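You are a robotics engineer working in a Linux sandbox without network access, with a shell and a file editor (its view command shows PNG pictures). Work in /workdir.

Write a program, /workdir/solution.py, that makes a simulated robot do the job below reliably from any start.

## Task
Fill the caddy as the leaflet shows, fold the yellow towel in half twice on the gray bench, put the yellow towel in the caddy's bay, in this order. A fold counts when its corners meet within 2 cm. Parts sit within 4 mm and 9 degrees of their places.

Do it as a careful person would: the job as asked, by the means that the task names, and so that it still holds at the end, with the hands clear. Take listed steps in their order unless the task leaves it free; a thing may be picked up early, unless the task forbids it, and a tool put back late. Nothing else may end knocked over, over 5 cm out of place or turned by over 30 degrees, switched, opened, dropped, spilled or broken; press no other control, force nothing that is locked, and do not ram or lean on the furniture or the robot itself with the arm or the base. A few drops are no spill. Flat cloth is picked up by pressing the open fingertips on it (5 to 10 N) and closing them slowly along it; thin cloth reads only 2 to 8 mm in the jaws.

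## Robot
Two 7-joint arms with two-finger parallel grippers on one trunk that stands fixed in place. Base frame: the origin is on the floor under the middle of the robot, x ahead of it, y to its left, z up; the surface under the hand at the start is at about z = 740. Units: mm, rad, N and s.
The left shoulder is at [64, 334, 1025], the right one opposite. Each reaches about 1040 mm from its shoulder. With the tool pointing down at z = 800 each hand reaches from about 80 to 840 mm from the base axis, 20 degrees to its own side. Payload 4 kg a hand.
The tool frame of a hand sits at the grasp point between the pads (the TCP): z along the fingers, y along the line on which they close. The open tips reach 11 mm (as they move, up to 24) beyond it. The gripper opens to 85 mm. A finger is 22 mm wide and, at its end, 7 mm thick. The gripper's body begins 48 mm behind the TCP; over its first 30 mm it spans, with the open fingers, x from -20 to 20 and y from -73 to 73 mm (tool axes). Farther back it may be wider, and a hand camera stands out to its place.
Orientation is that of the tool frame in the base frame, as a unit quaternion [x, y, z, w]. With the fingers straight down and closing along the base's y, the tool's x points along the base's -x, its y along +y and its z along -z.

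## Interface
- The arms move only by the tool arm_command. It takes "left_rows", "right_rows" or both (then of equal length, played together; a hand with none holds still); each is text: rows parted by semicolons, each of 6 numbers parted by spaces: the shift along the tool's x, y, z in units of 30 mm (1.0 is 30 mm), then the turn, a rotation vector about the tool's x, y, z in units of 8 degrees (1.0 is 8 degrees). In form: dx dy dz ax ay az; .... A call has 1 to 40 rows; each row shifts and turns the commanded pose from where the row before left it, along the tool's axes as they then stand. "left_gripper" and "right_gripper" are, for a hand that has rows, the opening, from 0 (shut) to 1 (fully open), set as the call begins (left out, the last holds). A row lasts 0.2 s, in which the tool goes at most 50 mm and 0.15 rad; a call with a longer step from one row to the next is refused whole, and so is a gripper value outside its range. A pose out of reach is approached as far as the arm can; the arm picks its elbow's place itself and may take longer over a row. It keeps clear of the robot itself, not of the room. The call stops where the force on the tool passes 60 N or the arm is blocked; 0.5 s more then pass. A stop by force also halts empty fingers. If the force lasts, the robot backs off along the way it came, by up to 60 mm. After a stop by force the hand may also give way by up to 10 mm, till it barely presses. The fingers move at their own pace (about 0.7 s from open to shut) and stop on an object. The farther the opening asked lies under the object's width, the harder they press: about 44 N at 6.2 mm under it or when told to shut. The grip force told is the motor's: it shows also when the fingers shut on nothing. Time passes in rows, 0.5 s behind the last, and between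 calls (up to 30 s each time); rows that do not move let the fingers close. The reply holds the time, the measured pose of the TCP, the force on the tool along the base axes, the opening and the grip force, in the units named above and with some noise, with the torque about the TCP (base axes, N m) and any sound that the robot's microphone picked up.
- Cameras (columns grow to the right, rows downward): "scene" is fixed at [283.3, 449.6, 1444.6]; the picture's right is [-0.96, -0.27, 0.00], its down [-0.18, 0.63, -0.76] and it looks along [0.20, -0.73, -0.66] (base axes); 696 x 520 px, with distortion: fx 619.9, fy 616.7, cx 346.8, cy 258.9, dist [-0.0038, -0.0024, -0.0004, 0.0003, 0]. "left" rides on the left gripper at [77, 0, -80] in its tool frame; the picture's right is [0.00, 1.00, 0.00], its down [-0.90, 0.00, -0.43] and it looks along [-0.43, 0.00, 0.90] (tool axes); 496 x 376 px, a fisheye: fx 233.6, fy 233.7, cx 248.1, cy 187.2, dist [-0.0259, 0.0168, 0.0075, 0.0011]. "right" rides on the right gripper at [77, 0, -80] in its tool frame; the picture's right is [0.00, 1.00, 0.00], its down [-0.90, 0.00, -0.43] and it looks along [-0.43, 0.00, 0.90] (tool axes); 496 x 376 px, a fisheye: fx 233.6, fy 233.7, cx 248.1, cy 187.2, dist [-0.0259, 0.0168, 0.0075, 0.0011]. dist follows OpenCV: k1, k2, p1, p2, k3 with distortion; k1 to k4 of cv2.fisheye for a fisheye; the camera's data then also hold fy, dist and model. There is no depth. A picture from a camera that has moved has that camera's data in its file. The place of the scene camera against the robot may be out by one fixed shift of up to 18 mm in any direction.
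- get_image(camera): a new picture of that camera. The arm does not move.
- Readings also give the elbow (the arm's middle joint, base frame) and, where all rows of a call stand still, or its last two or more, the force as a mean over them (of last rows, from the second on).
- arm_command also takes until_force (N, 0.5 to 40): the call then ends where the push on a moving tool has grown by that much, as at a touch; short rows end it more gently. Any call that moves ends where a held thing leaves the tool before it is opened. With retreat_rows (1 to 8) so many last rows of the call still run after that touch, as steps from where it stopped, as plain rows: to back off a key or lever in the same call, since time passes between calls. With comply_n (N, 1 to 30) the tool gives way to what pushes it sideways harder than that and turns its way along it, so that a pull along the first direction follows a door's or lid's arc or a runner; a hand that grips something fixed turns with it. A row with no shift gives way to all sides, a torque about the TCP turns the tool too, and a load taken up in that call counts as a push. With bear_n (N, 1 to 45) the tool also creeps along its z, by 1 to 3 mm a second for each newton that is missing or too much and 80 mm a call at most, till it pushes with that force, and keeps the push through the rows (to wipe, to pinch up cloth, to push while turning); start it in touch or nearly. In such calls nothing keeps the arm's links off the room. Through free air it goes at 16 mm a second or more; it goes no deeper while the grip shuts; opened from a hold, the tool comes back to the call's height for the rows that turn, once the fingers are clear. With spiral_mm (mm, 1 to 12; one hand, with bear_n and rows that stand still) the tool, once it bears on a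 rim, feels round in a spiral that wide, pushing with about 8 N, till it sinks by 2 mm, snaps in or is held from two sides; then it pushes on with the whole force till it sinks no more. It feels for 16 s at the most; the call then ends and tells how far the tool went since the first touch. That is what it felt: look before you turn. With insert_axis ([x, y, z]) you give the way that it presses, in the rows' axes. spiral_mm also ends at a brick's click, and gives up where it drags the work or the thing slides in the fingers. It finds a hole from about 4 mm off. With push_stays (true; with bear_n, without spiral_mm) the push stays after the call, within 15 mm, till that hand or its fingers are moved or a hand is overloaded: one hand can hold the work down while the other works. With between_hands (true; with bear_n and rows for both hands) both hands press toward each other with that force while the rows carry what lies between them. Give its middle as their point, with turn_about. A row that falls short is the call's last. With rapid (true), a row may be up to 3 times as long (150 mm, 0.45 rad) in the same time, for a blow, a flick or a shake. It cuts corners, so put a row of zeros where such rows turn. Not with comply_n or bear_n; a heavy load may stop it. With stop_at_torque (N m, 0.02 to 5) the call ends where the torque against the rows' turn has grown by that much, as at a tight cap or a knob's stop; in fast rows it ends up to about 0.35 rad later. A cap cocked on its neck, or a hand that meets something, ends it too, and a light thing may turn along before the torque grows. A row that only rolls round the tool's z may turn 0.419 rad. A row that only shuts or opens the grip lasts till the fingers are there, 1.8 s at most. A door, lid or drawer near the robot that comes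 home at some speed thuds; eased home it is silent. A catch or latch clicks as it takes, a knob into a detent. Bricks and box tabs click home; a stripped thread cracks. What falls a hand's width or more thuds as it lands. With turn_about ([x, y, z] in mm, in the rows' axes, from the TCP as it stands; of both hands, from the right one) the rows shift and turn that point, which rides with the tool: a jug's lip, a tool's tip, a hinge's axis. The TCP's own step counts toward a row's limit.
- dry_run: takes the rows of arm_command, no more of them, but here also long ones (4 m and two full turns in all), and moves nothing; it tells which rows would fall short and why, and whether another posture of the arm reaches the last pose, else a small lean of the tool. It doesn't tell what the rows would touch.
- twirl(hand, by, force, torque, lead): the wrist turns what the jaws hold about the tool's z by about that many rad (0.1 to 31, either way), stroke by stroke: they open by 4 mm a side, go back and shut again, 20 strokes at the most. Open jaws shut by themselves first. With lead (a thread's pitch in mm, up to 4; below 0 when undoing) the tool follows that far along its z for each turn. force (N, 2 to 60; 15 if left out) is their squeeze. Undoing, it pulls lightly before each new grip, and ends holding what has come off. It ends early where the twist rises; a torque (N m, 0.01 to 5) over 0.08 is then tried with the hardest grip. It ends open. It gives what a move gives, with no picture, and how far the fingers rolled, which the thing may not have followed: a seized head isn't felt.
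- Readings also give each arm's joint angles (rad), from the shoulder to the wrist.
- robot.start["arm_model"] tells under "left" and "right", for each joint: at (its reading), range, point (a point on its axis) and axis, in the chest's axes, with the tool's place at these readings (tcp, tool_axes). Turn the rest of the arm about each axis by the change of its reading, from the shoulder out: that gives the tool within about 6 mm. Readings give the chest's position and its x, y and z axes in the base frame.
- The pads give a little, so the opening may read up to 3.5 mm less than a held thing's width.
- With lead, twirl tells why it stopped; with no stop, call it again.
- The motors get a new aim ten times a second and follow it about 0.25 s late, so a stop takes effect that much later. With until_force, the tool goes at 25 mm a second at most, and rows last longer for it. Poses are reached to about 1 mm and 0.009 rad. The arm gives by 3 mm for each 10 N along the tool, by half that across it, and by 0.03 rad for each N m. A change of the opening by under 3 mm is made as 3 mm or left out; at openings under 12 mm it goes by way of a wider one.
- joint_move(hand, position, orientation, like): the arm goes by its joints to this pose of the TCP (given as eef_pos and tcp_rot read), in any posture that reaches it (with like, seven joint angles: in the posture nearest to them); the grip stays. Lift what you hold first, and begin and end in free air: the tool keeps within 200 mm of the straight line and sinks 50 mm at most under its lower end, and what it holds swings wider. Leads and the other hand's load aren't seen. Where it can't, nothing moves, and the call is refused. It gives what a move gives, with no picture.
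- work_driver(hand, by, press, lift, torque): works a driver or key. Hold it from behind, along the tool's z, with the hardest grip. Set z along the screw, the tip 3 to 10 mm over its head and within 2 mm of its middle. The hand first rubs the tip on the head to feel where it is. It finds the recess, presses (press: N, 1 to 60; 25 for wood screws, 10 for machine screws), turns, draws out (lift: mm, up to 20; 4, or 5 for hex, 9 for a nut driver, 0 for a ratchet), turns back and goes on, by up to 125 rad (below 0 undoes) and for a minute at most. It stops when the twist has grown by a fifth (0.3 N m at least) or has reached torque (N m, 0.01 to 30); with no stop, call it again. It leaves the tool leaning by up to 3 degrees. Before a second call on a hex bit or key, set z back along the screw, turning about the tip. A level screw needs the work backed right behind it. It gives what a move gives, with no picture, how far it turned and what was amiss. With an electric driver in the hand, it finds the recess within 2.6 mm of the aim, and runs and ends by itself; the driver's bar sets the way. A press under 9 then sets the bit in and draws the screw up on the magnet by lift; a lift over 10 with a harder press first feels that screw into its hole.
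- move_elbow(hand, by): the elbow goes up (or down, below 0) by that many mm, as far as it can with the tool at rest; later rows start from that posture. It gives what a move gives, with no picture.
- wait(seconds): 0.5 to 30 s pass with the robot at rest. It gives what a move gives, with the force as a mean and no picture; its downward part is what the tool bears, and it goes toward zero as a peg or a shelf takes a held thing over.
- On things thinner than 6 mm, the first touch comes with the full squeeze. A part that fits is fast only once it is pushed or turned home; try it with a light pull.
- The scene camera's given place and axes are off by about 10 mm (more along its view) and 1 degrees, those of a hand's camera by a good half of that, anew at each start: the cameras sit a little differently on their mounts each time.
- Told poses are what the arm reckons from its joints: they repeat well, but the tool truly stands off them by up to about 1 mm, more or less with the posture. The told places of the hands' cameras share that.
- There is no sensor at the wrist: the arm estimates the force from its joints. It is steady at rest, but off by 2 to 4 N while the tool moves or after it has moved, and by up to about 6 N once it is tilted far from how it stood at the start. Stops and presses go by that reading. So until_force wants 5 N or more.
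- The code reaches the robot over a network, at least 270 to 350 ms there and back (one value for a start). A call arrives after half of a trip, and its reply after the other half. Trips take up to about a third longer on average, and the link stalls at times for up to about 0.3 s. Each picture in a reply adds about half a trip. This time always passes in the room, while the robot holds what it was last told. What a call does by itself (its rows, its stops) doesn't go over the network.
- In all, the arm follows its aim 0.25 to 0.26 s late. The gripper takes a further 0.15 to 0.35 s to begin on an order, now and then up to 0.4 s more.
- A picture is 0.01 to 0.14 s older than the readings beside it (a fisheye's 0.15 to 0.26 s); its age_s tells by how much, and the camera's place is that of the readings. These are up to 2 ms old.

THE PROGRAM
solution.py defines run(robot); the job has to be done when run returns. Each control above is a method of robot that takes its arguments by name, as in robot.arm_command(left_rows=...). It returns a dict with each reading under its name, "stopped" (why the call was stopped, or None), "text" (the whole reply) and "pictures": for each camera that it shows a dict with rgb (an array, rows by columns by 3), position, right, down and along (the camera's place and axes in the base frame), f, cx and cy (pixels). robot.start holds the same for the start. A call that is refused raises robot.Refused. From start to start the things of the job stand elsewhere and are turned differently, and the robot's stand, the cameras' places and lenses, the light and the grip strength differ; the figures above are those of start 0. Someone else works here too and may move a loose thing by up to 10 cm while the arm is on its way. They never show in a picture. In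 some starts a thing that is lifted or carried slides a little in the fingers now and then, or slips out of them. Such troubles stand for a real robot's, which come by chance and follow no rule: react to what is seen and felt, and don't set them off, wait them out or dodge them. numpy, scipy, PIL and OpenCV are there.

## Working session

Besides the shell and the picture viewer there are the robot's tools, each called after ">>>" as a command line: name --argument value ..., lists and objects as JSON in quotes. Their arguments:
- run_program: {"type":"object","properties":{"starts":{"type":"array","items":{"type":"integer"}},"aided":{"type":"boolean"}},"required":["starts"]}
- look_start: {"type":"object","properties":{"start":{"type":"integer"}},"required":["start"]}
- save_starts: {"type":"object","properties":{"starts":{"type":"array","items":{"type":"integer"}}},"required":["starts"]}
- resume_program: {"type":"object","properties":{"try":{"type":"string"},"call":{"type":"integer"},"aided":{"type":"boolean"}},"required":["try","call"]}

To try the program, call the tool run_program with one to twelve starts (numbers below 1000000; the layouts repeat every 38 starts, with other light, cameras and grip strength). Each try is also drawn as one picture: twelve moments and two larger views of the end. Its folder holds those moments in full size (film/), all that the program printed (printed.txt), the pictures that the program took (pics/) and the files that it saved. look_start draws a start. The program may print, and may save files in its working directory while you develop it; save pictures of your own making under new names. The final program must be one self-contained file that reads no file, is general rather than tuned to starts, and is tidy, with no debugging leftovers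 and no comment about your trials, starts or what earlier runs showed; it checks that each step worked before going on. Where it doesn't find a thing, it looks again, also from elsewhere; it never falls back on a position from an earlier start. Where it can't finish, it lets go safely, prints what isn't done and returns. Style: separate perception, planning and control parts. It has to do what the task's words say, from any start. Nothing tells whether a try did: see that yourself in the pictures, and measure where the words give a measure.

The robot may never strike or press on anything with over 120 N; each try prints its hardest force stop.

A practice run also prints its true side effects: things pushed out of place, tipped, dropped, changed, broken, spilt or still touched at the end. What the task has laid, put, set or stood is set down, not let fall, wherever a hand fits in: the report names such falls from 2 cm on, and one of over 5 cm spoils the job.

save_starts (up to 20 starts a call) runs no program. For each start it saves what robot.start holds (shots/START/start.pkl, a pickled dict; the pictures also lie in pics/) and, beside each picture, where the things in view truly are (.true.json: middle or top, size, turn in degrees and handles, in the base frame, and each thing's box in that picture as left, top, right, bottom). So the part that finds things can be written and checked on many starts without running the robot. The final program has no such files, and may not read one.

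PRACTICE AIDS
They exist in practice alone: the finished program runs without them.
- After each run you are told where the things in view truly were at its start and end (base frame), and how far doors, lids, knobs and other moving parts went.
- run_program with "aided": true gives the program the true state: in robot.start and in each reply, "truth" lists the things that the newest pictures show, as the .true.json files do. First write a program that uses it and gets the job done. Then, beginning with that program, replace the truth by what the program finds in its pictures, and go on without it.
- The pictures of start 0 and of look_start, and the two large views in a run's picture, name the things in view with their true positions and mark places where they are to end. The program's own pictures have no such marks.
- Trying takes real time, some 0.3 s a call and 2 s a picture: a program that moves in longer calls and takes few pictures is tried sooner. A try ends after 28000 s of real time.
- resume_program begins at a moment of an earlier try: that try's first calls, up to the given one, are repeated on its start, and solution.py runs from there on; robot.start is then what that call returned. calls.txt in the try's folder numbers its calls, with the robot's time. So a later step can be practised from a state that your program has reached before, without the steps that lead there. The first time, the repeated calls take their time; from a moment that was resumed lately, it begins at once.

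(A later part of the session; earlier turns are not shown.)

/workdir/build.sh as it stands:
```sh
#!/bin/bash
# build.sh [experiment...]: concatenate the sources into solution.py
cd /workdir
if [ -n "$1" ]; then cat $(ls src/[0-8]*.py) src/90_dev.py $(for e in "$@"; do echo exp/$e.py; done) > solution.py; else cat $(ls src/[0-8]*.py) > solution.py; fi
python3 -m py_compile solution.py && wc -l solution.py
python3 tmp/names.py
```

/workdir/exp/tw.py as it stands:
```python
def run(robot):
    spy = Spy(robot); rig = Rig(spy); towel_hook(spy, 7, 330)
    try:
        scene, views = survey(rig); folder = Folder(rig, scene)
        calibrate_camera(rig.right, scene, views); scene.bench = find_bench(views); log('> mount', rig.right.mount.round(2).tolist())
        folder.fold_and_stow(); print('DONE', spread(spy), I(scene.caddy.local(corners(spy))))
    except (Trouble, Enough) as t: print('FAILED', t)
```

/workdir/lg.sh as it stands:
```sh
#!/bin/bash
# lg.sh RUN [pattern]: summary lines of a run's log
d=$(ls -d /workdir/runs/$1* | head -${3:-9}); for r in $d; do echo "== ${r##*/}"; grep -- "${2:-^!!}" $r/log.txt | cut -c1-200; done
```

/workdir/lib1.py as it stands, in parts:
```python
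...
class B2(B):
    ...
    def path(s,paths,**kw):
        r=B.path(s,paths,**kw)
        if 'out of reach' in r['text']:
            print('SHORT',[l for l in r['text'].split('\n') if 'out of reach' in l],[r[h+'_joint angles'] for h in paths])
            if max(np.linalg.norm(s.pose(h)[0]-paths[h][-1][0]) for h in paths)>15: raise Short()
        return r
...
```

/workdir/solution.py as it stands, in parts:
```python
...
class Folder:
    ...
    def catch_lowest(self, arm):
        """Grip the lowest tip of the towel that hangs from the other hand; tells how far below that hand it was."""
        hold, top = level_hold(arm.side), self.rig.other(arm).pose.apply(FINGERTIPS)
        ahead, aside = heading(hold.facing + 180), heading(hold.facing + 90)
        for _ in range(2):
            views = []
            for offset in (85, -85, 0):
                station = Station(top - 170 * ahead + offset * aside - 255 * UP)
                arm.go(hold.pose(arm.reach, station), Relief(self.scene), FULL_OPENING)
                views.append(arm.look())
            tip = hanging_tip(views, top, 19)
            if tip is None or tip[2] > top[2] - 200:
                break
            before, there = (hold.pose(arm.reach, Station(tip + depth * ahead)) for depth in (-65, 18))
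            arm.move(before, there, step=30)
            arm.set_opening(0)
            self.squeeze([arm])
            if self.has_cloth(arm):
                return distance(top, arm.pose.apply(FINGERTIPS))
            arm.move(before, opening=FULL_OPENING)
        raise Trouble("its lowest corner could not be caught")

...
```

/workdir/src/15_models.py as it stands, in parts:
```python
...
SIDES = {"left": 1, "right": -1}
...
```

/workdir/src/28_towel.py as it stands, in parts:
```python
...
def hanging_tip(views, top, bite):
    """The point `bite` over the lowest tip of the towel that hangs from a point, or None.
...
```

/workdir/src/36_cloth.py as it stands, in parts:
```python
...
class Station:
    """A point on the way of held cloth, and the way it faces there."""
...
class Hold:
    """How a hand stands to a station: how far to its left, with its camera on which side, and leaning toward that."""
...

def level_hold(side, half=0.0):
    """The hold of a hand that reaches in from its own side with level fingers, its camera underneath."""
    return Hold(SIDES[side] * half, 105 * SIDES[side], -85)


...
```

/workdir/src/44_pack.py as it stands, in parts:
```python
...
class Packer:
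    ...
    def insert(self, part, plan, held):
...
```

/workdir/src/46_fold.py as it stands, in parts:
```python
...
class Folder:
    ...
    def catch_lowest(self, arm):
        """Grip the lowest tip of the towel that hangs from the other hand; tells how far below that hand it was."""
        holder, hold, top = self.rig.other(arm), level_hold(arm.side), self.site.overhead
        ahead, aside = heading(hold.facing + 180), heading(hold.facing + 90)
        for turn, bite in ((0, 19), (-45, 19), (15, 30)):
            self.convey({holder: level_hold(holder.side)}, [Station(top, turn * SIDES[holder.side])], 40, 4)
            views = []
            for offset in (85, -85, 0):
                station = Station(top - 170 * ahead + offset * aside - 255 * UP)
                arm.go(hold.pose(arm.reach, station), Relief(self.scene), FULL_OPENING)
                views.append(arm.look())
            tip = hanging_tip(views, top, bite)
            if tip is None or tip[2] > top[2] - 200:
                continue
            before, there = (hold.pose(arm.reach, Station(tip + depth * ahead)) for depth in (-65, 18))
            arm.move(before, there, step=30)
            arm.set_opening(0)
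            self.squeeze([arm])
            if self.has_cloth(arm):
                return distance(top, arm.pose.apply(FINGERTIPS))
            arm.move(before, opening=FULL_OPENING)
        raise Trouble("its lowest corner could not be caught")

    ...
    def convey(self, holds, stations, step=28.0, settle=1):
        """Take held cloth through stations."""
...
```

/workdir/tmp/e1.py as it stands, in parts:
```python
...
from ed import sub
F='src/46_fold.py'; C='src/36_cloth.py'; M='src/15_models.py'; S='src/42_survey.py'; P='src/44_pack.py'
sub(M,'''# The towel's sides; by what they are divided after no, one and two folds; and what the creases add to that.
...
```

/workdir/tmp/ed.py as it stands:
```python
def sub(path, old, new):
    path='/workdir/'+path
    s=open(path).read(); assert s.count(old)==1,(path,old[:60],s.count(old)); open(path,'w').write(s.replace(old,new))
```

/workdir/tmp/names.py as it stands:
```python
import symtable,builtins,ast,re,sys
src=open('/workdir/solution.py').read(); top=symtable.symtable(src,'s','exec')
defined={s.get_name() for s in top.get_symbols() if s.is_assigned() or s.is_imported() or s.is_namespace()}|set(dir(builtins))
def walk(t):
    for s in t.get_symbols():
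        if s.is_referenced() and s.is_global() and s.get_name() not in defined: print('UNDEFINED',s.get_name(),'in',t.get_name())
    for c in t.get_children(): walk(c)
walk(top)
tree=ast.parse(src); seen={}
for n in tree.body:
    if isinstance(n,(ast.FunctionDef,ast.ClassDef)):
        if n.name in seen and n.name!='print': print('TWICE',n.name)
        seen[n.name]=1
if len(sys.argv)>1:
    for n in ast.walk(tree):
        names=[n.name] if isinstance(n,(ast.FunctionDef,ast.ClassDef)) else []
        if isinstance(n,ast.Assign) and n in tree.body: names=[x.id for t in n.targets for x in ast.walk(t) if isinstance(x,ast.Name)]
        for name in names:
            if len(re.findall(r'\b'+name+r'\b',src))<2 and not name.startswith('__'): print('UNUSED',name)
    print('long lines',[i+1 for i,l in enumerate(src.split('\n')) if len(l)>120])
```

```bash
cd /workdir && python3 - <<'E'
import sys; sys.path.insert(0,'tmp')
from ed import sub
F='src/46_fold.py'
sub(F,'((0, 19), (-45, 19), (15, 30))','((0, 19), (55, 19), (28, 30))')
sub(F,'''            self.convey({holder: level_hold(holder.side)}, [Station(top, turn * SIDES[holder.side])], 40, 4)
''','''            self.convey({holder: level_hold(holder.side, turn=turn)}, [Station(top)], 40, 4)
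''')
C='src/36_cloth.py'
sub(C,'''def level_hold(side, half=0.0):
    """The hold of a hand that reaches in from its own side with level fingers, its camera underneath."""
    return Hold(SIDES[side] * half, 105 * SIDES[side], -85)''','''def level_hold(side, half=0.0, turn=0.0):
    """The hold of a hand that reaches in from its own side, or turned ahead, with its camera underneath."""
    return Hold(SIDES[side] * half, SIDES[side] * (105 + turn), turn / 2 - 85)''')
E
python3 tmp/mock.py 3,21,8,13,20,29,22,10,16 2>&1 | cut -c1-260
```

```text
  SLACK openR convey catch_lowest right 3 8 [ 507.   187.8 1402. ] [ 0.6  0.7 -0.3] -141 [ 0.9  0.2  0.   1.2 -0.   0.6 -3.2]
REGROUP right openR
  SLACK openL convey catch_lowest right 3 8 [ 507.   187.8 1402. ] [ 0.6  0.7 -0.3] -141 [ 0.9  0.2  0.   1.2 -0.   0.6 -3.2]
REGROUP right openL
3 [345.  83.] fetch 0.14/189/0 openR -2.91/65/2 openL -2.91/65/2 relayN 0.18/145/2 relayR 0.01/67/5 relayF 0.07/145/5 fold1 0.15/45/0 fold2 0.14/46/8 stow 0.14/112/0 end 0.94/534/0 [30, 130, 134, 30, 34, 37, 29, 33, 34, 4]
  SLACK openR convey catch_lowest right 3 8 [ 507.   173.2 1402. ] [ 0.6  0.7 -0.3] -141 [ 0.8  0.2 -0.   1.2 -0.1  0.5 -3.1]
REGROUP right openR
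  SLACK openL convey catch_lowest right 3 8 [ 507.   173.2 1402. ] [ 0.6  0.7 -0.3] -141 [ 0.8  0.2 -0.   1.2 -0.1  0.5 -3.1]
REGROUP right openL
21 [395.  68.] fetch 0.15/185/0 openR -2.82/77/4 openL -2.82/77/4 relayN 0.15/145/2 relayR 0.06/49/10 relayF 0.03/145/10 fold1 0.15/43/0 fold2 0.14/47/9 stow 0.07/113/3 end 0.76/529/0 
  SLACK openR convey catch_lowest left 5 8 [ 503.5   60.7 1404.4] [ 0.7 -0.5 -0.4] 146 [ 0.5 -0.1 -0.   1.4 -0.1  0.8 -3. ]
  SLACK openL convey catch_lowest left 5 8 [ 503.5   60.7 1404.4] [ 0.7 -0.5 -0.4] 146 [ 0.5 -0.1 -0.   1.4 -0.1  0.8 -3. ]
8 [395. -70.] fetch 0.15/183/0 openR -0.95/101/2 openL -0.95/101/2 relayN 0.17/145/2 relayR 0.16/14/2 relayF 0.12/143/2 fold1 0.18/88/0 fold2 0.14/45/8 stow 0.26/103/0 end 0.51/550/0 
  SLACK openR convey catch_lowest left 6 8 [ 499.5  153.  1400.3] [ 0.9 -0.4 -0.2] 120 [ 0.4 -0.3  0.   1.7 -0.1  0.4 -2.9]
  SLACK openL convey catch_lowest left 6 8 [ 499.5  153.  1400.3] [ 0.9 -0.4 -0.2] 120 [ 0.4 -0.3  0.   1.7 -0.1  0.4 -2.9]
13 [280.  25.] fetch 0.14/164/0 openR -1.01/80/2 openL -1.01/80/2 relayN 0.10/145/2 relayR 0.14/66/2 relayF 0.41/134/2 fold1 0.14/70/0 fold2 0.19/45/8 stow 0.27/97/0 end 0.82/532/0 
  SLACK openR convey catch_lowest left 5 8 [ 503.5   60.7 1404.4] [ 0.7 -0.5 -0.4] 146 [ 0.5 -0.1 -0.   1.4 -0.1  0.8 -3. ]
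  SLACK openL convey catch_lowest left 5 8 [ 503.5   60.7 1404.4] [ 0.7 -0.5 -0.4] 146 [ 0.5 -0.1 -0.   1.4 -0.1  0.8 -3. ]
20 [280. -70.] fetch 0.15/180/0 openR -0.95/118/2 openL -0.95/118/2 relayN 0.09/145/2 relayR 0.16/59/2 relayF 0.44/134/2 fold1 0.17/116/0 fold2 0.22/45/8 stow 0.43/97/0 end 0.77/550/0 
  SLACK openR convey catch_lowest left 5 8 [ 504.1   21.7 1405.2] [ 0.7 -0.5 -0.5] 151 [ 0.6 -0.1  0.   1.3 -0.   0.8 -3.1]
  SLACK openL convey catch_lowest left 5 8 [ 504.1   21.7 1405.2] [ 0.7 -0.5 -0.5] 151 [ 0.6 -0.1  0.   1.3 -0.   0.8 -3.1]
29 [ 345. -109.] fetch 0.16/176/0 openR -0.89/117/2 openL -0.89/117/2 relayN 0.33/145/2 relayR 0.36/25/2 relayF 0.45/134/2 fold1 0.14/111/0 fold2 0.14/45/8 stow 0.22/103/0 end 0.88/550/0 
  SLACK openR convey catch_lowest left 5 8 [ 503.3   71.3 1403.6] [ 0.8 -0.5 -0.4] 151 [ 0.4 -0.2 -0.   1.5 -0.3  0.7 -2.9]
  SLACK openL convey catch_lowest left 5 8 [ 503.3   71.3 1403.6] [ 0.8 -0.5 -0.4] 151 [ 0.4 -0.2 -0.   1.5 -0.3  0.7 -2.9]
22 [295. -60.] fetch 0.18/182/0 openR -0.96/113/2 openL -0.96/113/2 relayN 0.13/145/2 relayR 0.19/53/2 relayF 0.45/134/2 fold1 0.17/110/0 fold2 0.26/45/8 stow 0.37/97/0 end 0.92/547/0 
  SLACK openR convey catch_lowest left 6 8 [ 500.5  100.1 1403.5] [ 0.9 -0.4 -0.4] 137 [ 0.6 -0.2 -0.   1.5  0.3  0.7 -3.3]
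  SLACK openL convey catch_lowest left 6 8 [ 500.5  100.1 1403.5] [ 0.9 -0.4 -0.4] 137 [ 0.6 -0.2 -0.   1.5  0.3  0.7 -3.3]
10 [395. -28.] fetch 0.14/193/0 openR -0.98/88/2 openL -0.98/88/2 relayN 0.15/145/2 relayR 0.04/20/2 relayF 0.02/144/3 fold1 0.15/75/0 fold2 0.15/45/8 stow 0.25/109/0 end 0.86/542/0 
  SLACK openR convey catch_lowest left 5 8 [ 502.9   81.7 1403.5] [ 0.8 -0.5 -0.4] 140 [ 0.4 -0.2 -0.   1.5 -0.2  0.7 -2.9]
  SLACK openL convey catch_lowest left 5 8 [ 502.9   81.7 1403.5] [ 0.8 -0.5 -0.4] 140 [ 0.4 -0.2 -0.   1.5 -0.2  0.7 -2.9]
  CLEAR relayR go 10 12 [438.  -30.6 863.7] [ 0.  0. -1.] [706.8 -30.6 863.7] [ 0.1  0.  -1. ]
16 [395. -49.] fetch 0.14/203/0 openR -0.97/95/2 openL -0.97/95/2 relayN 0.22/145/2 relayR 0.13/8/2 relayF 0.04/135/2 fold1 0.14/82/0 fold2 0.17/45/8 stow 0.24/116/0 end 0.79/546/0 
```

```bash
cd /workdir && python3 - <<'E'
import sys; sys.path.insert(0,'tmp')
from ed import sub
F='src/46_fold.py'
sub(F,'for turn, bite in ((0, 19), (55, 19), (28, 30)):','for turn, depth in ((0, 21), (-25, 36), (18, 36)):')
sub(F,'''            self.convey({holder: level_hold(holder.side, turn=turn)}, [Station(top)], 40, 4)
''','''            self.convey({holder: level_hold(holder.side)}, [Station(top, turn * SIDES[holder.side])], 40, 4)
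''')
sub(F,'hanging_tip(views, top, bite)','hanging_tip(views, top, 19)')
sub(F,'Station(tip + depth * ahead)) for depth in (-65, 18))','Station(tip + reach * ahead)) for reach in (-65, depth))')
C='src/36_cloth.py'
sub(C,'''def level_hold(side, half=0.0, turn=0.0):
    """The hold of a hand that reaches in from its own side, or turned ahead, with its camera underneath."""
    return Hold(SIDES[side] * half, SIDES[side] * (105 + turn), turn / 2 - 85)''','''def level_hold(side, half=0.0):
    """The hold of a hand that reaches in from its own side with level fingers, its camera underneath."""
    return Hold(SIDES[side] * half, 105 * SIDES[side], -85)''')
E
python3 tmp/mock.py 3,21,8,13,20,29,22,10,16 2>&1 | cut -c1-260; sed -i 's/towel_hook(spy, 7, 330)/towel_hook(spy, 10, 450)/' exp/tw.py; ./build.sh _th tw
```

```text
3 [345.  83.] fetch 0.14/189/0 openR 0.04/65/2 openL 0.04/65/2 relayN 0.18/145/2 relayR 0.01/67/5 relayF 0.07/145/5 fold1 0.15/45/0 fold2 0.14/46/8 stow 0.14/112/0 end 0.94/534/0 [30, 133, 137, 30, 34, 37, 29, 33, 34, 4]
21 [395.  68.] fetch 0.15/185/0 openR 0.06/77/4 openL 0.06/77/4 relayN 0.15/145/2 relayR 0.06/49/10 relayF 0.03/145/10 fold1 0.15/43/0 fold2 0.14/47/9 stow 0.07/113/3 end 0.76/529/0 
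8 [395. -70.] fetch 0.15/183/0 openR 0.17/101/2 openL 0.17/101/2 relayN 0.17/145/2 relayR 0.16/14/2 relayF 0.12/143/2 fold1 0.18/88/0 fold2 0.14/45/8 stow 0.26/103/0 end 0.51/550/0 
13 [280.  25.] fetch 0.14/164/0 openR 0.13/80/2 openL 0.13/80/2 relayN 0.10/145/2 relayR 0.14/66/2 relayF 0.41/134/2 fold1 0.14/70/0 fold2 0.19/45/8 stow 0.27/97/0 end 0.82/532/0 
20 [280. -70.] fetch 0.15/180/0 openR 0.18/118/2 openL 0.18/118/2 relayN 0.09/145/2 relayR 0.16/59/2 relayF 0.44/134/2 fold1 0.17/116/0 fold2 0.22/45/8 stow 0.43/97/0 end 0.77/550/0 
29 [ 345. -109.] fetch 0.16/176/0 openR 0.22/117/2 openL 0.22/117/2 relayN 0.33/145/2 relayR 0.36/25/2 relayF 0.45/134/2 fold1 0.14/111/0 fold2 0.14/45/8 stow 0.22/103/0 end 0.88/550/0 
22 [295. -60.] fetch 0.18/182/0 openR 0.17/113/2 openL 0.17/113/2 relayN 0.13/145/2 relayR 0.19/53/2 relayF 0.45/134/2 fold1 0.17/110/0 fold2 0.26/45/8 stow 0.37/97/0 end 0.92/547/0 
10 [395. -28.] fetch 0.14/193/0 openR 0.14/88/2 openL 0.14/88/2 relayN 0.15/145/2 relayR 0.04/20/2 relayF 0.02/144/3 fold1 0.15/75/0 fold2 0.15/45/8 stow 0.25/109/0 end 0.86/542/0 
  CLEAR relayR go 10 12 [438.  -30.6 863.7] [ 0.  0. -1.] [706.8 -30.6 863.7] [ 0.1  0.  -1. ]
16 [395. -49.] fetch 0.14/203/0 openR 0.16/95/2 openL 0.16/95/2 relayN 0.22/145/2 relayR 0.13/8/2 relayF 0.04/135/2 fold1 0.14/82/0 fold2 0.17/45/8 stow 0.24/116/0 end 0.79/546/0 
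2814 solution.py
TWICE run
```

>>> run_program --starts '[13,3,29,22]' --aided true

```text
start 13: the program crashed; ended at 121 s after 53 calls; force stops 0; side effects: tk towel is still touched; picture: runs/046_start13/film.png
truly, at the start (base frame, mm): green caddy middle [468.0, -142.0, 755.0], turned -96.0 degrees; bamboo rib middle [507.0, -459.0, 776.0], turned -87.0 degrees; blue rib middle [550.0, -456.0, 776.0], turned -87.0 degrees; red rib middle [464.0, -461.0, 776.0], turned -87.0 degrees; slip jar middle [387.0, -637.0, 765.0], turned -160.0 degrees; texture roller middle [451.0, -534.0, 782.0], turned 81.0 degrees; round stamp middle [347.0, -484.0, 775.0], turned 49.0 degrees; square stamp middle [298.0, -587.0, 766.0], turned 34.0 degrees; slip brush middle [272.0, -431.0, 819.0], turned -87.0 degrees; yellow towel middle [404.0, 46.0, 763.0], its own corners [[374.0, 42.0, 741.0], [319.0, 97.0, 764.0], [468.0, 55.0, 741.0], [474.0, -35.0, 743.0]], 23% lying open; gray bench top [585.0, -170.0, 740.0], turned -90.0 degrees; caddy's bay top [523.0, -148.0, 746.0], turned -96.0 degrees; drying board middle [409.0, -464.0, 754.0], turned -87.0 degrees; throwing kit leaflet middle [783.0, -175.0, 873.0], turned -83.0 degrees
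truly, at the end (base frame, mm): green caddy middle [468.0, -142.0, 755.0], turned -96.0 degrees; bamboo rib middle [507.0, -459.0, 776.0], turned -87.0 degrees; blue rib middle [550.0, -456.0, 776.0], turned -87.0 degrees; red rib middle [464.0, -461.0, 776.0], turned -87.0 degrees; slip jar middle [387.0, -637.0, 765.0], turned -160.0 degrees; texture roller middle [451.0, -534.0, 782.0], turned 81.0 degrees; round stamp middle [347.0, -484.0, 775.0], turned 49.0 degrees; square stamp middle [298.0, -587.0, 766.0], turned 34.0 degrees; slip brush middle [272.0, -431.0, 819.0], turned -87.0 degrees; yellow towel middle [513.0, 140.0, 1306.0], its own corners [[468.0, 205.0, 1203.0], [502.0, 186.0, 1376.0], [506.0, 191.0, 1399.0], [501.0, 189.0, 1168.0]], 11% lying open; gray bench top [585.0, -170.0, 740.0], turned -90.0 degrees; caddy's bay top [523.0, -148.0, 746.0], turned -96.0 degrees; throwing kit leaflet middle [783.0, -175.0, 873.0], turned -83.0 degrees
Traceback (most recent call last):
  File "solution.py", line 2813, in run
    folder.fold_and_stow(); print('DONE', spread(spy), I(scene.caddy.local(corners(spy))))
    ~~~~~~~~~~~~~~~~~~~~^^
  File "solution.py", line 2425, in fold_and_stow
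    elif self.advance():
         ~~~~~~~~~~~~^^
  File "solution.py", line 2457, in advance
    self.open_out(outline)
    ~~~~~~~~~~~~~^^^^^^^^^
  File "solution.py", line 2777, in g
    log('!! STEP', name, f'#{spy.n} t{spy.last["time"]}'); return f(self, *a, **k)
                                                                  ~^^^^^^^^^^^^^^^
  File "solution.py", line 2485, in open_out
    holds = self.pair(min(self.take_opposite_corners(outline) + 60, 372) / 2, -90)
                          ~~~~~~~~~~~~~~~~~~~~~~~~~~^^^^^^^^^
  File "solution.py", line 2502, in take_opposite_corners
    length = self.catch_lowest(self.rig.other(holder))
  File "solution.py", line 2762, in g
    r = f(self, *a, **k); after(self, r, *a, **k); return r
  File "solution.py", line 2524, in catch_lowest
    arm.go(hold.pose(arm.reach, station), Relief(self.scene), FULL_OPENING)
    ~~~~~~^^^^^^^^^^^^^^^^^^^^^^^^^^^^^^^^^^^^^^^^^^^^^^^^^^^^^^^^^^^^^^^^^
  File "solution.py", line 1999, in go
    self.raise_elbow()
    ~~~~~~~~~~~~~~~~^^
  File "solution.py", line 2016, in raise_elbow
    self.rig.note(self.rig.robot.move_elbow(hand=self.side, by=float(sag)))
                  ~~~~~~~~~~~~~~~~~~~~~~~~~^^^^^^^^^^^^^^^^^^^^^^^^^^^^^^^
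  File "solution.py", line 2741, in g
    r = f(**kw); s.n += 1; s.note(r)
Refused: 469.29509909751107 is not a number from -400 to 400

start 3: the program crashed; ended at 123 s after 56 calls; force stops 0; side effects: tk towel is still touched; picture: runs/046_start3/film.png
truly, at the start (base frame, mm): green caddy middle [558.0, -109.0, 755.0], turned -107.0 degrees; bamboo rib middle [645.0, -424.0, 776.0], turned -89.0 degrees; blue rib middle [688.0, -423.0, 776.0], turned -89.0 degrees; red rib middle [602.0, -424.0, 776.0], turned -89.0 degrees; slip jar middle [354.0, -372.0, 765.0], turned 65.0 degrees; texture roller middle [427.0, -311.0, 773.0], turned 65.0 degrees; round stamp middle [635.0, -574.0, 766.0], turned -101.0 degrees; square stamp middle [462.0, -436.0, 775.0], turned -9.0 degrees; slip brush middle [412.0, -386.0, 819.0], turned -89.0 degrees; yellow towel middle [668.0, 41.0, 759.0], its own corners [[628.0, 36.0, 741.0], [579.0, 106.0, 757.0], [722.0, 20.0, 760.0], [740.0, -54.0, 771.0]], 26% lying open; gray bench top [735.0, -120.0, 740.0], turned -90.0 degrees; caddy's bay top [611.0, -125.0, 746.0], turned -107.0 degrees; drying board middle [547.0, -425.0, 754.0], turned -89.0 degrees
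truly, at the end (base frame, mm): green caddy middle [558.0, -109.0, 755.0], turned -107.0 degrees; bamboo rib middle [645.0, -424.0, 776.0], turned -89.0 degrees; blue rib middle [688.0, -423.0, 776.0], turned -89.0 degrees; red rib middle [602.0, -424.0, 776.0], turned -89.0 degrees; slip jar middle [354.0, -372.0, 765.0], turned 65.0 degrees; texture roller middle [427.0, -311.0, 773.0], turned 65.0 degrees; round stamp middle [635.0, -574.0, 766.0], turned -101.0 degrees; square stamp middle [462.0, -436.0, 775.0], turned -9.0 degrees; slip brush middle [412.0, -386.0, 819.0], turned -89.0 degrees; yellow towel middle [521.0, 188.0, 1248.0], its own corners [[516.0, 168.0, 1170.0], [515.0, 221.0, 1373.0], [518.0, 211.0, 1184.0], [534.0, 154.0, 1069.0]], 15% lying open; gray bench top [735.0, -120.0, 740.0], turned -90.0 degrees; caddy's bay top [611.0, -125.0, 746.0], turned -107.0 degrees
Traceback (most recent call last):
  File "solution.py", line 2813, in run
    folder.fold_and_stow(); print('DONE', spread(spy), I(scene.caddy.local(corners(spy))))
    ~~~~~~~~~~~~~~~~~~~~^^
  File "solution.py", line 2425, in fold_and_stow
    elif self.advance():
         ~~~~~~~~~~~~^^
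  File "solution.py", line 2457, in advance
    self.open_out(outline)
    ~~~~~~~~~~~~~^^^^^^^^^
  File "solution.py", line 2777, in g
    log('!! STEP', name, f'#{spy.n} t{spy.last["time"]}'); return f(self, *a, **k)
                                                                  ~^^^^^^^^^^^^^^^
  File "solution.py", line 2485, in open_out
    holds = self.pair(min(self.take_opposite_corners(outline) + 60, 372) / 2, -90)
                          ~~~~~~~~~~~~~~~~~~~~~~~~~~^^^^^^^^^
  File "solution.py", line 2502, in take_opposite_corners
    length = self.catch_lowest(self.rig.other(holder))
  File "solution.py", line 2762, in g
    r = f(self, *a, **k); after(self, r, *a, **k); return r
  File "solution.py", line 2524, in catch_lowest
    arm.go(hold.pose(arm.reach, station), Relief(self.scene), FULL_OPENING)
    ~~~~~~^^^^^^^^^^^^^^^^^^^^^^^^^^^^^^^^^^^^^^^^^^^^^^^^^^^^^^^^^^^^^^^^^
  File "solution.py", line 1999, in go
    self.raise_elbow()
    ~~~~~~~~~~~~~~~~^^
  File "solution.py", line 2016, in raise_elbow
    self.rig.note(self.rig.robot.move_elbow(hand=self.side, by=float(sag)))
                  ~~~~~~~~~~~~~~~~~~~~~~~~~^^^^^^^^^^^^^^^^^^^^^^^^^^^^^^^
  File "solution.py", line 2741, in g
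    r = f(**kw); s.n += 1; s.note(r)
Refused: 421.1447947055608 is not a number from -400 to 400

start 29: the program ran to its end; ended at 317 s after 124 calls; force stops 0; side effects: none; picture: runs/046_start29/film.png
truly, at the start (base frame, mm): green caddy middle [567.0, -318.0, 755.0], turned -116.0 degrees; bamboo rib middle [645.0, -627.0, 776.0], turned -90.0 degrees; blue rib middle [688.0, -627.0, 776.0], turned -90.0 degrees; red rib middle [602.0, -628.0, 776.0], turned -90.0 degrees; slip jar middle [687.0, -754.0, 765.0], turned 57.0 degrees; texture roller middle [440.0, -809.0, 773.0], turned -88.0 degrees; round stamp middle [481.0, -757.0, 766.0], turned -131.0 degrees; square stamp middle [556.0, -750.0, 766.0], turned 15.0 degrees; slip brush middle [412.0, -589.0, 819.0], turned -90.0 degrees; yellow towel middle [582.0, -112.0, 758.0], its own corners [[531.0, -104.0, 741.0], [510.0, -28.0, 764.0], [615.0, -115.0, 741.0], [567.0, -177.0, 742.0]], 24% lying open; gray bench top [735.0, -320.0, 740.0], turned -90.0 degrees; caddy's bay top [617.0, -341.0, 746.0], turned -116.0 degrees; drying board middle [547.0, -628.0, 754.0], turned -90.0 degrees
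truly, at the end (base frame, mm): green caddy middle [567.0, -318.0, 755.0], turned -116.0 degrees; bamboo rib middle [645.0, -627.0, 776.0], turned -90.0 degrees; blue rib middle [688.0, -627.0, 776.0], turned -90.0 degrees; red rib middle [602.0, -628.0, 776.0], turned -90.0 degrees; slip jar middle [687.0, -754.0, 765.0], turned 57.0 degrees; texture roller middle [440.0, -809.0, 773.0], turned -88.0 degrees; round stamp middle [481.0, -757.0, 766.0], turned -131.0 degrees; square stamp middle [556.0, -750.0, 766.0], turned 15.0 degrees; slip brush middle [412.0, -589.0, 819.0], turned -90.0 degrees; yellow towel middle [616.0, -333.0, 754.0], its own corners [[699.0, -279.0, 754.0], [700.0, -300.0, 758.0], [712.0, -300.0, 747.0], [706.0, -295.0, 761.0]], 23% lying open; gray bench top [735.0, -320.0, 740.0], turned -90.0 degrees; caddy's bay top [617.0, -341.0, 746.0], turned -116.0 degrees; drying board middle [547.0, -628.0, 754.0], turned -90.0 degrees; throwing kit leaflet middle [891.0, -307.0, 873.0], turned -89.0 degrees
DONE 26 [[101,92,14],[111,73,18],[122,78,7],[115,80,21]]

start 22: the program ran to its end; ended at 520 s after 193 calls; force stops 0; side effects: none; picture: runs/046_start22/film.png
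truly, at the start (base frame, mm): green caddy middle [501.0, -236.0, 755.0], turned -86.0 degrees; bamboo rib middle [604.0, -533.0, 776.0], turned -89.0 degrees; blue rib middle [647.0, -532.0, 776.0], turned -89.0 degrees; red rib middle [561.0, -534.0, 776.0], turned -89.0 degrees; slip jar middle [416.0, -712.0, 765.0], turned -92.0 degrees; texture roller middle [519.0, -416.0, 750.0], turned 1.0 degrees; round stamp middle [391.0, -414.0, 766.0], turned 142.0 degrees; square stamp middle [361.0, -701.0, 766.0], turned -47.0 degrees; slip brush middle [370.0, -497.0, 819.0], turned -89.0 degrees; yellow towel middle [578.0, -60.0, 757.0], its own corners [[536.0, -99.0, 741.0], [476.0, -28.0, 760.0], [631.0, -64.0, 758.0], [686.0, -94.0, 742.0]], 23% lying open; gray bench top [685.0, -220.0, 740.0], turned -90.0 degrees; caddy's bay top [556.0, -232.0, 746.0], turned -86.0 degrees; drying board middle [506.0, -535.0, 754.0], turned -89.0 degrees; throwing kit leaflet middle [850.0, -215.0, 873.0], turned -108.0 degrees
truly, at the end (base frame, mm): green caddy middle [501.0, -236.0, 755.0], turned -86.0 degrees; bamboo rib middle [604.0, -533.0, 776.0], turned -89.0 degrees; blue rib middle [647.0, -532.0, 776.0], turned -89.0 degrees; red rib middle [561.0, -534.0, 776.0], turned -89.0 degrees; slip jar middle [416.0, -712.0, 765.0], turned -92.0 degrees; texture roller middle [519.0, -416.0, 750.0], turned 1.0 degrees; round stamp middle [391.0, -414.0, 766.0], turned 142.0 degrees; square stamp middle [361.0, -701.0, 766.0], turned -47.0 degrees; slip brush middle [370.0, -497.0, 819.0], turned -89.0 degrees; yellow towel middle [559.0, 33.0, 746.0], its own corners [[368.0, -80.0, 751.0], [640.0, -59.0, 742.0], [631.0, 215.0, 741.0], [665.0, -32.0, 743.0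]], 48% lying open; gray bench top [685.0, -220.0, 740.0], turned -90.0 degrees; caddy's bay top [556.0, -232.0, 746.0], turned -86.0 degrees
towel: the hands did not get it to its place: stopped in row 7 (left hand): the held thing left the tool; the commanded pose is now the measured one
FAILED
```

```bash
cd /workdir; ./lg.sh 046 | cut -c1-210; tail -22 runs/046_start13/log.txt | cut -c1-220; tail -16 runs/046_start3/log.txt | cut -c1-220
```

```text
== 046_start13
!!   look#20 area 0.22 cut 0 flaws [215,180,197] C [[94,18,1],[39,73,24],[188,31,1],[194,-59,3]]
!! STEP fetch #20 t45.3
!!   look#22 area 0.20 cut 0 flaws [237,195,198] C [[94,18,1],[39,73,24],[188,31,1],[194,-59,3]]
!!   pinch r w4.1 at[64,61] corner 18
!!   look#33 area 0.25 cut 0 flaws [227,138,266] C [[254,146,12],[364,51,20],[173,176,1],[107,133,1]]
!! STEP open_out #33 t75.0
!!   pinch r w7.5 at[133,128] corner 37
!!   tip [48,-5,-297] true [45,25,-315]
!!   caught l w2.0 L303 corner2 [3,-1,-27] z [1247,1074,1099,1323]
== 046_start22
!!   look#20 area 0.23 cut 0 flaws [207,153,254] C [[242,-39,1],[182,32,20],[337,-4,18],[392,-34,2]]
!! STEP fetch #20 t44.0
!!   look#22 area 0.21 cut 0 flaws [223,152,253] C [[242,-39,1],[182,32,20],[337,-4,18],[392,-34,2]]
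!!   pinch r w3.3 at[208,23] corner 9
!!   look#33 area 0.33 cut 0 flaws [248,75,202] C [[255,169,1],[335,83,32],[156,162,9],[125,112,4]]
!! STEP open_out #33 t74.9
!!   pinch l w2.2 at[102,170] corner 46
!!   tip [-5,-16,-270] true [-24,-15,-291]
!!   caught r w1.9 L271 corner2 [-14,-15,-10] z [1219,1103,1141,1371]
!!   tip [-36,45,-306] true [-40,47,-336]
!!   caught l w1.5 L309 corner3 [33,-5,-5] z [1214,1373,1148,1058]
!!   look#67 area 0.53 cut 65 flaws [34,96,190] C [[166,181,3],[316,2,17],[111,220,1],[285,415,43]]
!!   MISS#73 op28.0 r w0.0 lean2
!!   pinch r w2.2 at[129,224] corner 9
!!   look#84 area 0.56 cut 0 flaws [163,44,120] C [[151,139,12],[54,82,1],[315,12,9],[350,284,2]]
!! STEP lay_anew #84 t194.6
!!   pinch l w2.2 at[68,95] corner 12 r w2.2 at[324,28] corner 15
!!   panel#97 f0 m2.04 [515,95] 1 L [293.7 284.2] W [281.8 272.1] stray [5,7,19,4] blunt [6,6,3,1] C [[-142,140,1],[131,139,19],[144,-116,8],[-112,-159,3]] [256,259,274,300]
!! STEP lay_anew #97 t240.2
!!   pinch l w2.2 at[95,28] corner 28 r w2.2 at[355,26] corner 19
!!   panel#110 f0 m3.46 [518,94] -1 L [256.  283.1] W [289.4 285.1] stray [4,5,6,6] blunt [1,5,8,2] C [[-125,144,1],[-133,-132,1],[119,-150,3],[89,139,6]] [214,252,276,290]
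!! STEP lay_anew #110 t282.4
!!   pinch l w3.0 at[99,28] corner 10 r w3.0 at[353,21] corner 13
!!   panel#123 f0 m2.43 [509,93] -1 L [287.8 283.4] W [268.8 263.5] stray [5,6,10,12] blunt [6,3,8,4] C [[-143,133,3],[129,130,16],[147,-113,15],[-102,-97,1]] [234,243,249,272]
!! STEP lay_anew #123 t328.0
!!   pinch l w6.3 at[90,38] corner 31 r w3.3 at[347,24] corner 25
!! towel: the hands did not get it to its place: stopped in row 7 (left hand): the held thing left the tool; the commanded pose is now the measured one
!!   look#142 area 0.26 cut 0 flaws [239,122,205] C [[4,57,5],[137,139,1],[283,129,15],[54,147,12]]
!! STEP open_out #142 t388.5
!!   pinch r w3.0 at[18,80] corner 11
!!   tip [6,33,-384] true [25,48,-388]
!!   caught l w1.9 L385 corner2 [7,1,0] z [1405,1147,1005,1109]
!!   tip [12,-25,-306] true [8,-22,-327]
!!   caught r w1.9 L307 corner0 [24,0,6] z [1066,1200,1390,1195]
!!   look#175 area 0.40 cut 40 flaws [212,112,97] C [[285,-7,13],[136,176,17],[291,391,37],[148,198,38]]
!!   MISS#182 op28.0 r w0.0 lean2
!!   pinch r w4.1 at[154,193] corner 26
!!   look#193 area 0.45 cut 0 flaws [92,207,216] C [[74,-20,11],[346,1,2],[337,275,1],[371,28,3]]
!! FAILED 
== 046_start29
!!   look#20 area 0.25 cut 0 flaws [166,188,225] C [[189,6,1],[168,82,24],[273,-5,1],[225,-67,2]]
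!! STEP open_out #20 t44.1
!!   pinch r w2.9 at[175,65] corner 10
!!   tip [-45,12,-354] true [-56,12,-373]
!!   caught l w2.0 L357 corner3 [21,1,10] z [1155,1392,1130,1021]
!!   tip [10,64,-333] true [12,64,-351]
!!   caught r w1.7 L344 corner1 [19,1,11] z [1199,1044,1176,1376]
!!   look#53 area 0.45 cut 41 flaws [76,164,189] C [[110,193,9],[324,3,10],[234,135,3],[292,408,27]]
!!   pinch r w2.0 at[129,198] corner 9
!!   panel#66 f0 m2.61 [550,36] -8 L [288.3 293.4] W [262.2 255.3] stray [3,2,3,10] blunt [1,2,4,4] C [[140,-129,1],[-153,-127,1],[-131,73,3],[160,85,3]] [201,215,290,293]
!! STEP lay_anew #66 t154.2
!!   pinch l w2.3 at[55,50] corner 10 r w2.0 at[315,13] corner 17
!!   panel#79 f0 m0.71 [558,49] 0 L [311.8 309.2] W [288.9 292.2] stray [6,2,3,5] blunt [8,1,2,5] C [[150,-146,1],[155,133,12],[-154,147,1],[-157,-149,1]] [279,296,307,309]
!! STEP fold_sheet #79 t195.3
!!   pinch l w2.3 at[219,289] corner 135 r w2.3 at[216,27] corner 140
!!   panel#94 f1 m0.24 [539,15] 27 L [295.7 290.7] W [157.6 157.5] stray [3,2,3,2] blunt [1,4,1,1] C [[-148,73,1],[128,61,1],[148,80,4],[-150,77,2]] [4,27]
!! STEP fold_strip #94 t235.1
!!   pinch l w11.3 at[170,178] corner 103 r w3.5 at[232,66] corner 160
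!!   panel#111 f2 m0.98 [565,-86] 1 L [162.5 147.1] W [158.8 157.4] stray [14,14,4,3] blunt [2,17,5,6] C [[-84,61,5],[-65,67,12],[-64,81,1],[-68,78,13]] [29]
!! STEP stow #111 t281.0
!!   pinch r w7.2 at[227,26] corner 89
!!   panel#124 f2 m1.30 [618,-330] -21 L [153.8 154.3] W [154.2 114.6] stray [9,8,7,9] blunt [12,1,2,2] C [[58,76,14],[66,57,18],[77,61,7],[70,64,21]] [26]
!! DONE 26 [[101,92,14],[111,73,18],[122,78,7],[115,80,21]]
== 046_start3
!!   look#20 area 0.26 cut 0 flaws [219,139,204] C [[286,-47,1],[237,23,17],[380,-63,20],[398,-137,31]]
!! STEP fetch #20 t45.1
!!   look#22 area 0.24 cut 0 flaws [219,138,211] C [[286,-47,1],[237,23,17],[380,-63,20],[398,-137,31]]
!!   pinch r w2.7 at[263,5] corner 15
!!   look#33 area 0.31 cut 0 flaws [215,52,195] C [[270,155,1],[368,53,12],[178,158,8],[137,130,1]]
!! STEP open_out #33 t75.1
!!   pinch r w3.1 at[115,138] corner 11
!!   tip [-62,34,-303] true [-71,27,-320]
!!   caught l w2.1 L309 corner1 [24,0,9] z [1179,1069,1191,1404]
!! SHORT ['right hand out of reach, approached as far as the arm can: row 1']
  #34 arm_c t78.1 r154 r[411.3 151.1 862.8] F[-1.  -3.7 -0.4] w40.5/0 q[-0.4  1.2  0.3  1.2  0.1] {'right_gripper': 0.47} 
  #35 arm_c t79.3 r155 r[411.3 151.3 816.7] F[-1.2 -2.5  0.9] w40.5/0 q[-0.4  1.2  0.3  1.1  0.1] {'right_gripper': 0.47} 
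  #36 arm_c t82.3 r161 r[410.8 150.5 770.8] F[-0.7 -1.1 -1.2] w40.5/0 q[-0.3  1.2  0.4  1.   0.1] {'until_force': 10} 
  #37 arm_c t84.3 r170 r[411.4 151.6 765.1] F[-1.4 -1.9  7.8] w40.5/1 q[-0.3  1.2  0.4  1.   0.1] {'bear_n': 7} 
  #38 arm_c t86.4 r181 r[412.9 151.9 766.6] F[ 0.1 -1.3  6.9] w7.5/21 q[-0.3  1.2  0.4  0.9  0.1] {'bear_n': 7, 'right_gripper': 0.0} 
!!   pinch r w7.5 at[133,128] corner 37
  #39 arm_c t89.6 r193 r[ 411.3  149.3 1139.9] F[-2.4 -1.8 -0.7] w2.0/21 q[-0.3  0.5  0.3  1.9  0.2]  
  #40 arm_c t96.3 r214 r[ 512.9  122.1 1397.7] F[-2.3  2.3 -2.5] w1.7/21 q[-2.   1.4  1.1  0.6  3.1]  
  #41 arm_c t100.2 r225 l[ 386.7  309.7 1141.6] F[2.4 0.6 2. ] w85.3/0 q[ 0.3  2.  -1.1  2.  -0.5] {'left_gripper': 1.0} 
#42 img left
  #43 arm_c t102.8 r232 l[ 552.   353.7 1141.6] F[2.1 0.  3.9] w85.3/0 q[-0.   1.5 -1.2  1.8 -0.9] {'left_gripper': 1.0} 
#44 img left
  #45 arm_c t105.1 r240 l[ 469.2  331.4 1142. ] F[1.3 0.9 2.8] w85.3/0 q[-0.   1.8 -1.2  1.8 -0.7] {'left_gripper': 1.0} 
#46 img left
!!   tip [48,-5,-297] true [45,25,-315]
  #47 arm_c t108.5 r249 l[ 566.   141.  1099.3] F[1.4 0.9 2.1] w85.3/0 q[-0.2  1.8 -1.5  1.4 -0.7]  
  #48 arm_c t110.9 r255 l[ 566.   141.4 1099.5] F[1.5 1.1 2.3] w2.0/21 q[-0.2  1.8 -1.5  1.4 -0.7] {'left_gripper': 0.0} 
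!!   caught l w2.0 L303 corner2 [3,-1,-27] z [1247,1074,1099,1323]
  #49 arm_c t115.4 r271 l[ 514.2  166.8 1396.5] F[ 1.6 -0.5 -0.3] w2.0/21 q[-0.1  1.4 -1.4  1.6 -1.5] r[ 513.9  -27.9 1156.6] F[-2.   1.7  1.9] w1.7/21 q[-2.3  2.   1.6  0.8  3. ]  
  #50 arm_c t117.6 r279 r[ 514.3  -28.2 1156. ] F[-2.1  0.2 -1.9] w85.3/0 q[-2.3  2.   1.6  0.8  3. ] {'right_gripper': 1.0} 
  #51 arm_c t118.9 r283 r[ 500.2  -81.4 1160.6] F[-2.1  2.3 -1.1] w85.3/0 q[-2.4  2.   1.5  0.9  3.1]  
  #52 arm_c t120.8 r288 l[ 514.4  166.9 1396.7] F[-0.3  2.2  2.3] w2.0/21 q[-0.1  1.4 -1.4  1.6 -1.5]  
  #43 arm_c t101.2 r230 l[ 552.1  412.4 1144.7] F[ 1.   0.7 -2.5] w85.3/0 q[-0.1  1.3 -1.1  1.9 -1. ] {'left_gripper': 1.0} 
#44 img left
  #45 arm_c t103.3 r239 l[ 469.9  390.7 1144.3] F[ 0.6 -2.6 -2. ] w85.3/0 q[-0.1  1.6 -1.1  1.9 -0.9] {'left_gripper': 1.0} 
#46 img left
!!   tip [-62,34,-303] true [-71,27,-320]
  #47 arm_c t106.5 r249 l[ 457.6  240.  1093.4] F[ 0.5 -0.4 -2. ] w85.3/0 q[-0.2  2.  -1.2  1.6 -0.6]  
  #48 arm_c t108.7 r256 l[ 457.6  240.4 1093.5] F[ 0.5 -0.5 -1.9] w2.1/29 q[-0.2  2.  -1.2  1.6 -0.6] {'left_gripper': 0.0} 
!!   caught l w2.1 L309 corner1 [24,0,9] z [1179,1069,1191,1404]
  #49 arm_c t113.0 r271 l[ 513.1  225.7 1396.8] F[ 1.7  0.  -3.9] w2.1/29 q[-0.2  1.3 -1.4  1.7 -1.5] r[ 514.3   27.3 1152.2] F[-1.5 -1.2 -1.2] w2.3/29 q[-1.9  2.   1.7  0.4  2.8]  
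  #50 arm_c t115.0 r278 r[ 514.2   27.7 1151.8] F[-1.8 -0.8 -4.6] w85.3/0 q[-1.9  2.   1.7  0.4  2.8] {'right_gripper': 1.0} 
  #51 arm_c t116.2 r283 r[ 499.5  -25.4 1156.8] F[-1.  -0.2 -3.7] w85.3/0 q[-2.   2.   1.4  0.4  3. ]  
  #52 arm_c t118.1 r288 l[ 513.3  226.5 1397.2] F[ 2.1  1.2 -2. ] w2.1/29 q[-0.2  1.3 -1.4  1.7 -1.5]  
!! SHORT ['right hand out of reach, approached as far as the arm can: row 1']
  #53 move_ t119.6 r292 r[ 500.9  -26.2 1156.8] F[-1.2 -1.4 -3.8] w85.3/0 q[-1.9  2.   1.3  0.3  3.1] {'by': 338.77} 
  #54 arm_c t122.0 r299 r[ 551.7   -6.4 1140.1] F[-0.1 -1.4 -4. ] w85.3/0 q[-2.2  1.9  1.6  0.7  3.1] {'right_gripper': 1.0} 
#55 img right
```

```bash
cd /workdir; ls; wc -l src/*; cat build.sh; ls runs | tail -20
```

```text
__pycache__
build.sh
camlib.py
dev.py
exp
kin.py
lg.sh
lib0.py
lib1.py
montage.py
pics
rs.sh
runs
sheet.py
shots
solution.py
src
start0
tab.py
tmp
top.py
vw.py
    11 src/00_head.py
   110 src/10_geom.py
   152 src/15_models.py
   179 src/20_view.py
   235 src/22_furniture.py
   293 src/24_parts.py
   190 src/26_scene.py
   164 src/28_towel.py
   106 src/30_kin.py
    98 src/32_room.py
   195 src/34_grips.py
   202 src/36_cloth.py
   158 src/40_arm.py
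   124 src/42_survey.py
   181 src/44_pack.py
   293 src/46_fold.py
    33 src/50_job.py
    39 src/90_dev.py
  2763 total
#!/bin/bash
# build.sh [experiment...]: concatenate the sources into solution.py
cd /workdir
if [ -n "$1" ]; then cat $(ls src/[0-8]*.py) src/90_dev.py $(for e in "$@"; do echo exp/$e.py; done) > solution.py; else cat $(ls src/[0-8]*.py) > solution.py; fi
python3 -m py_compile solution.py && wc -l solution.py
python3 tmp/names.py
037_start7
037_start8
038_start20
038_start21
038_start7
038_start8
039_start8
040_start8
041_start8
042_start7
043_start8
044_start7
045_start13
045_start26
045_start3
045_start9
046_start13
046_start22
046_start29
046_start3
```

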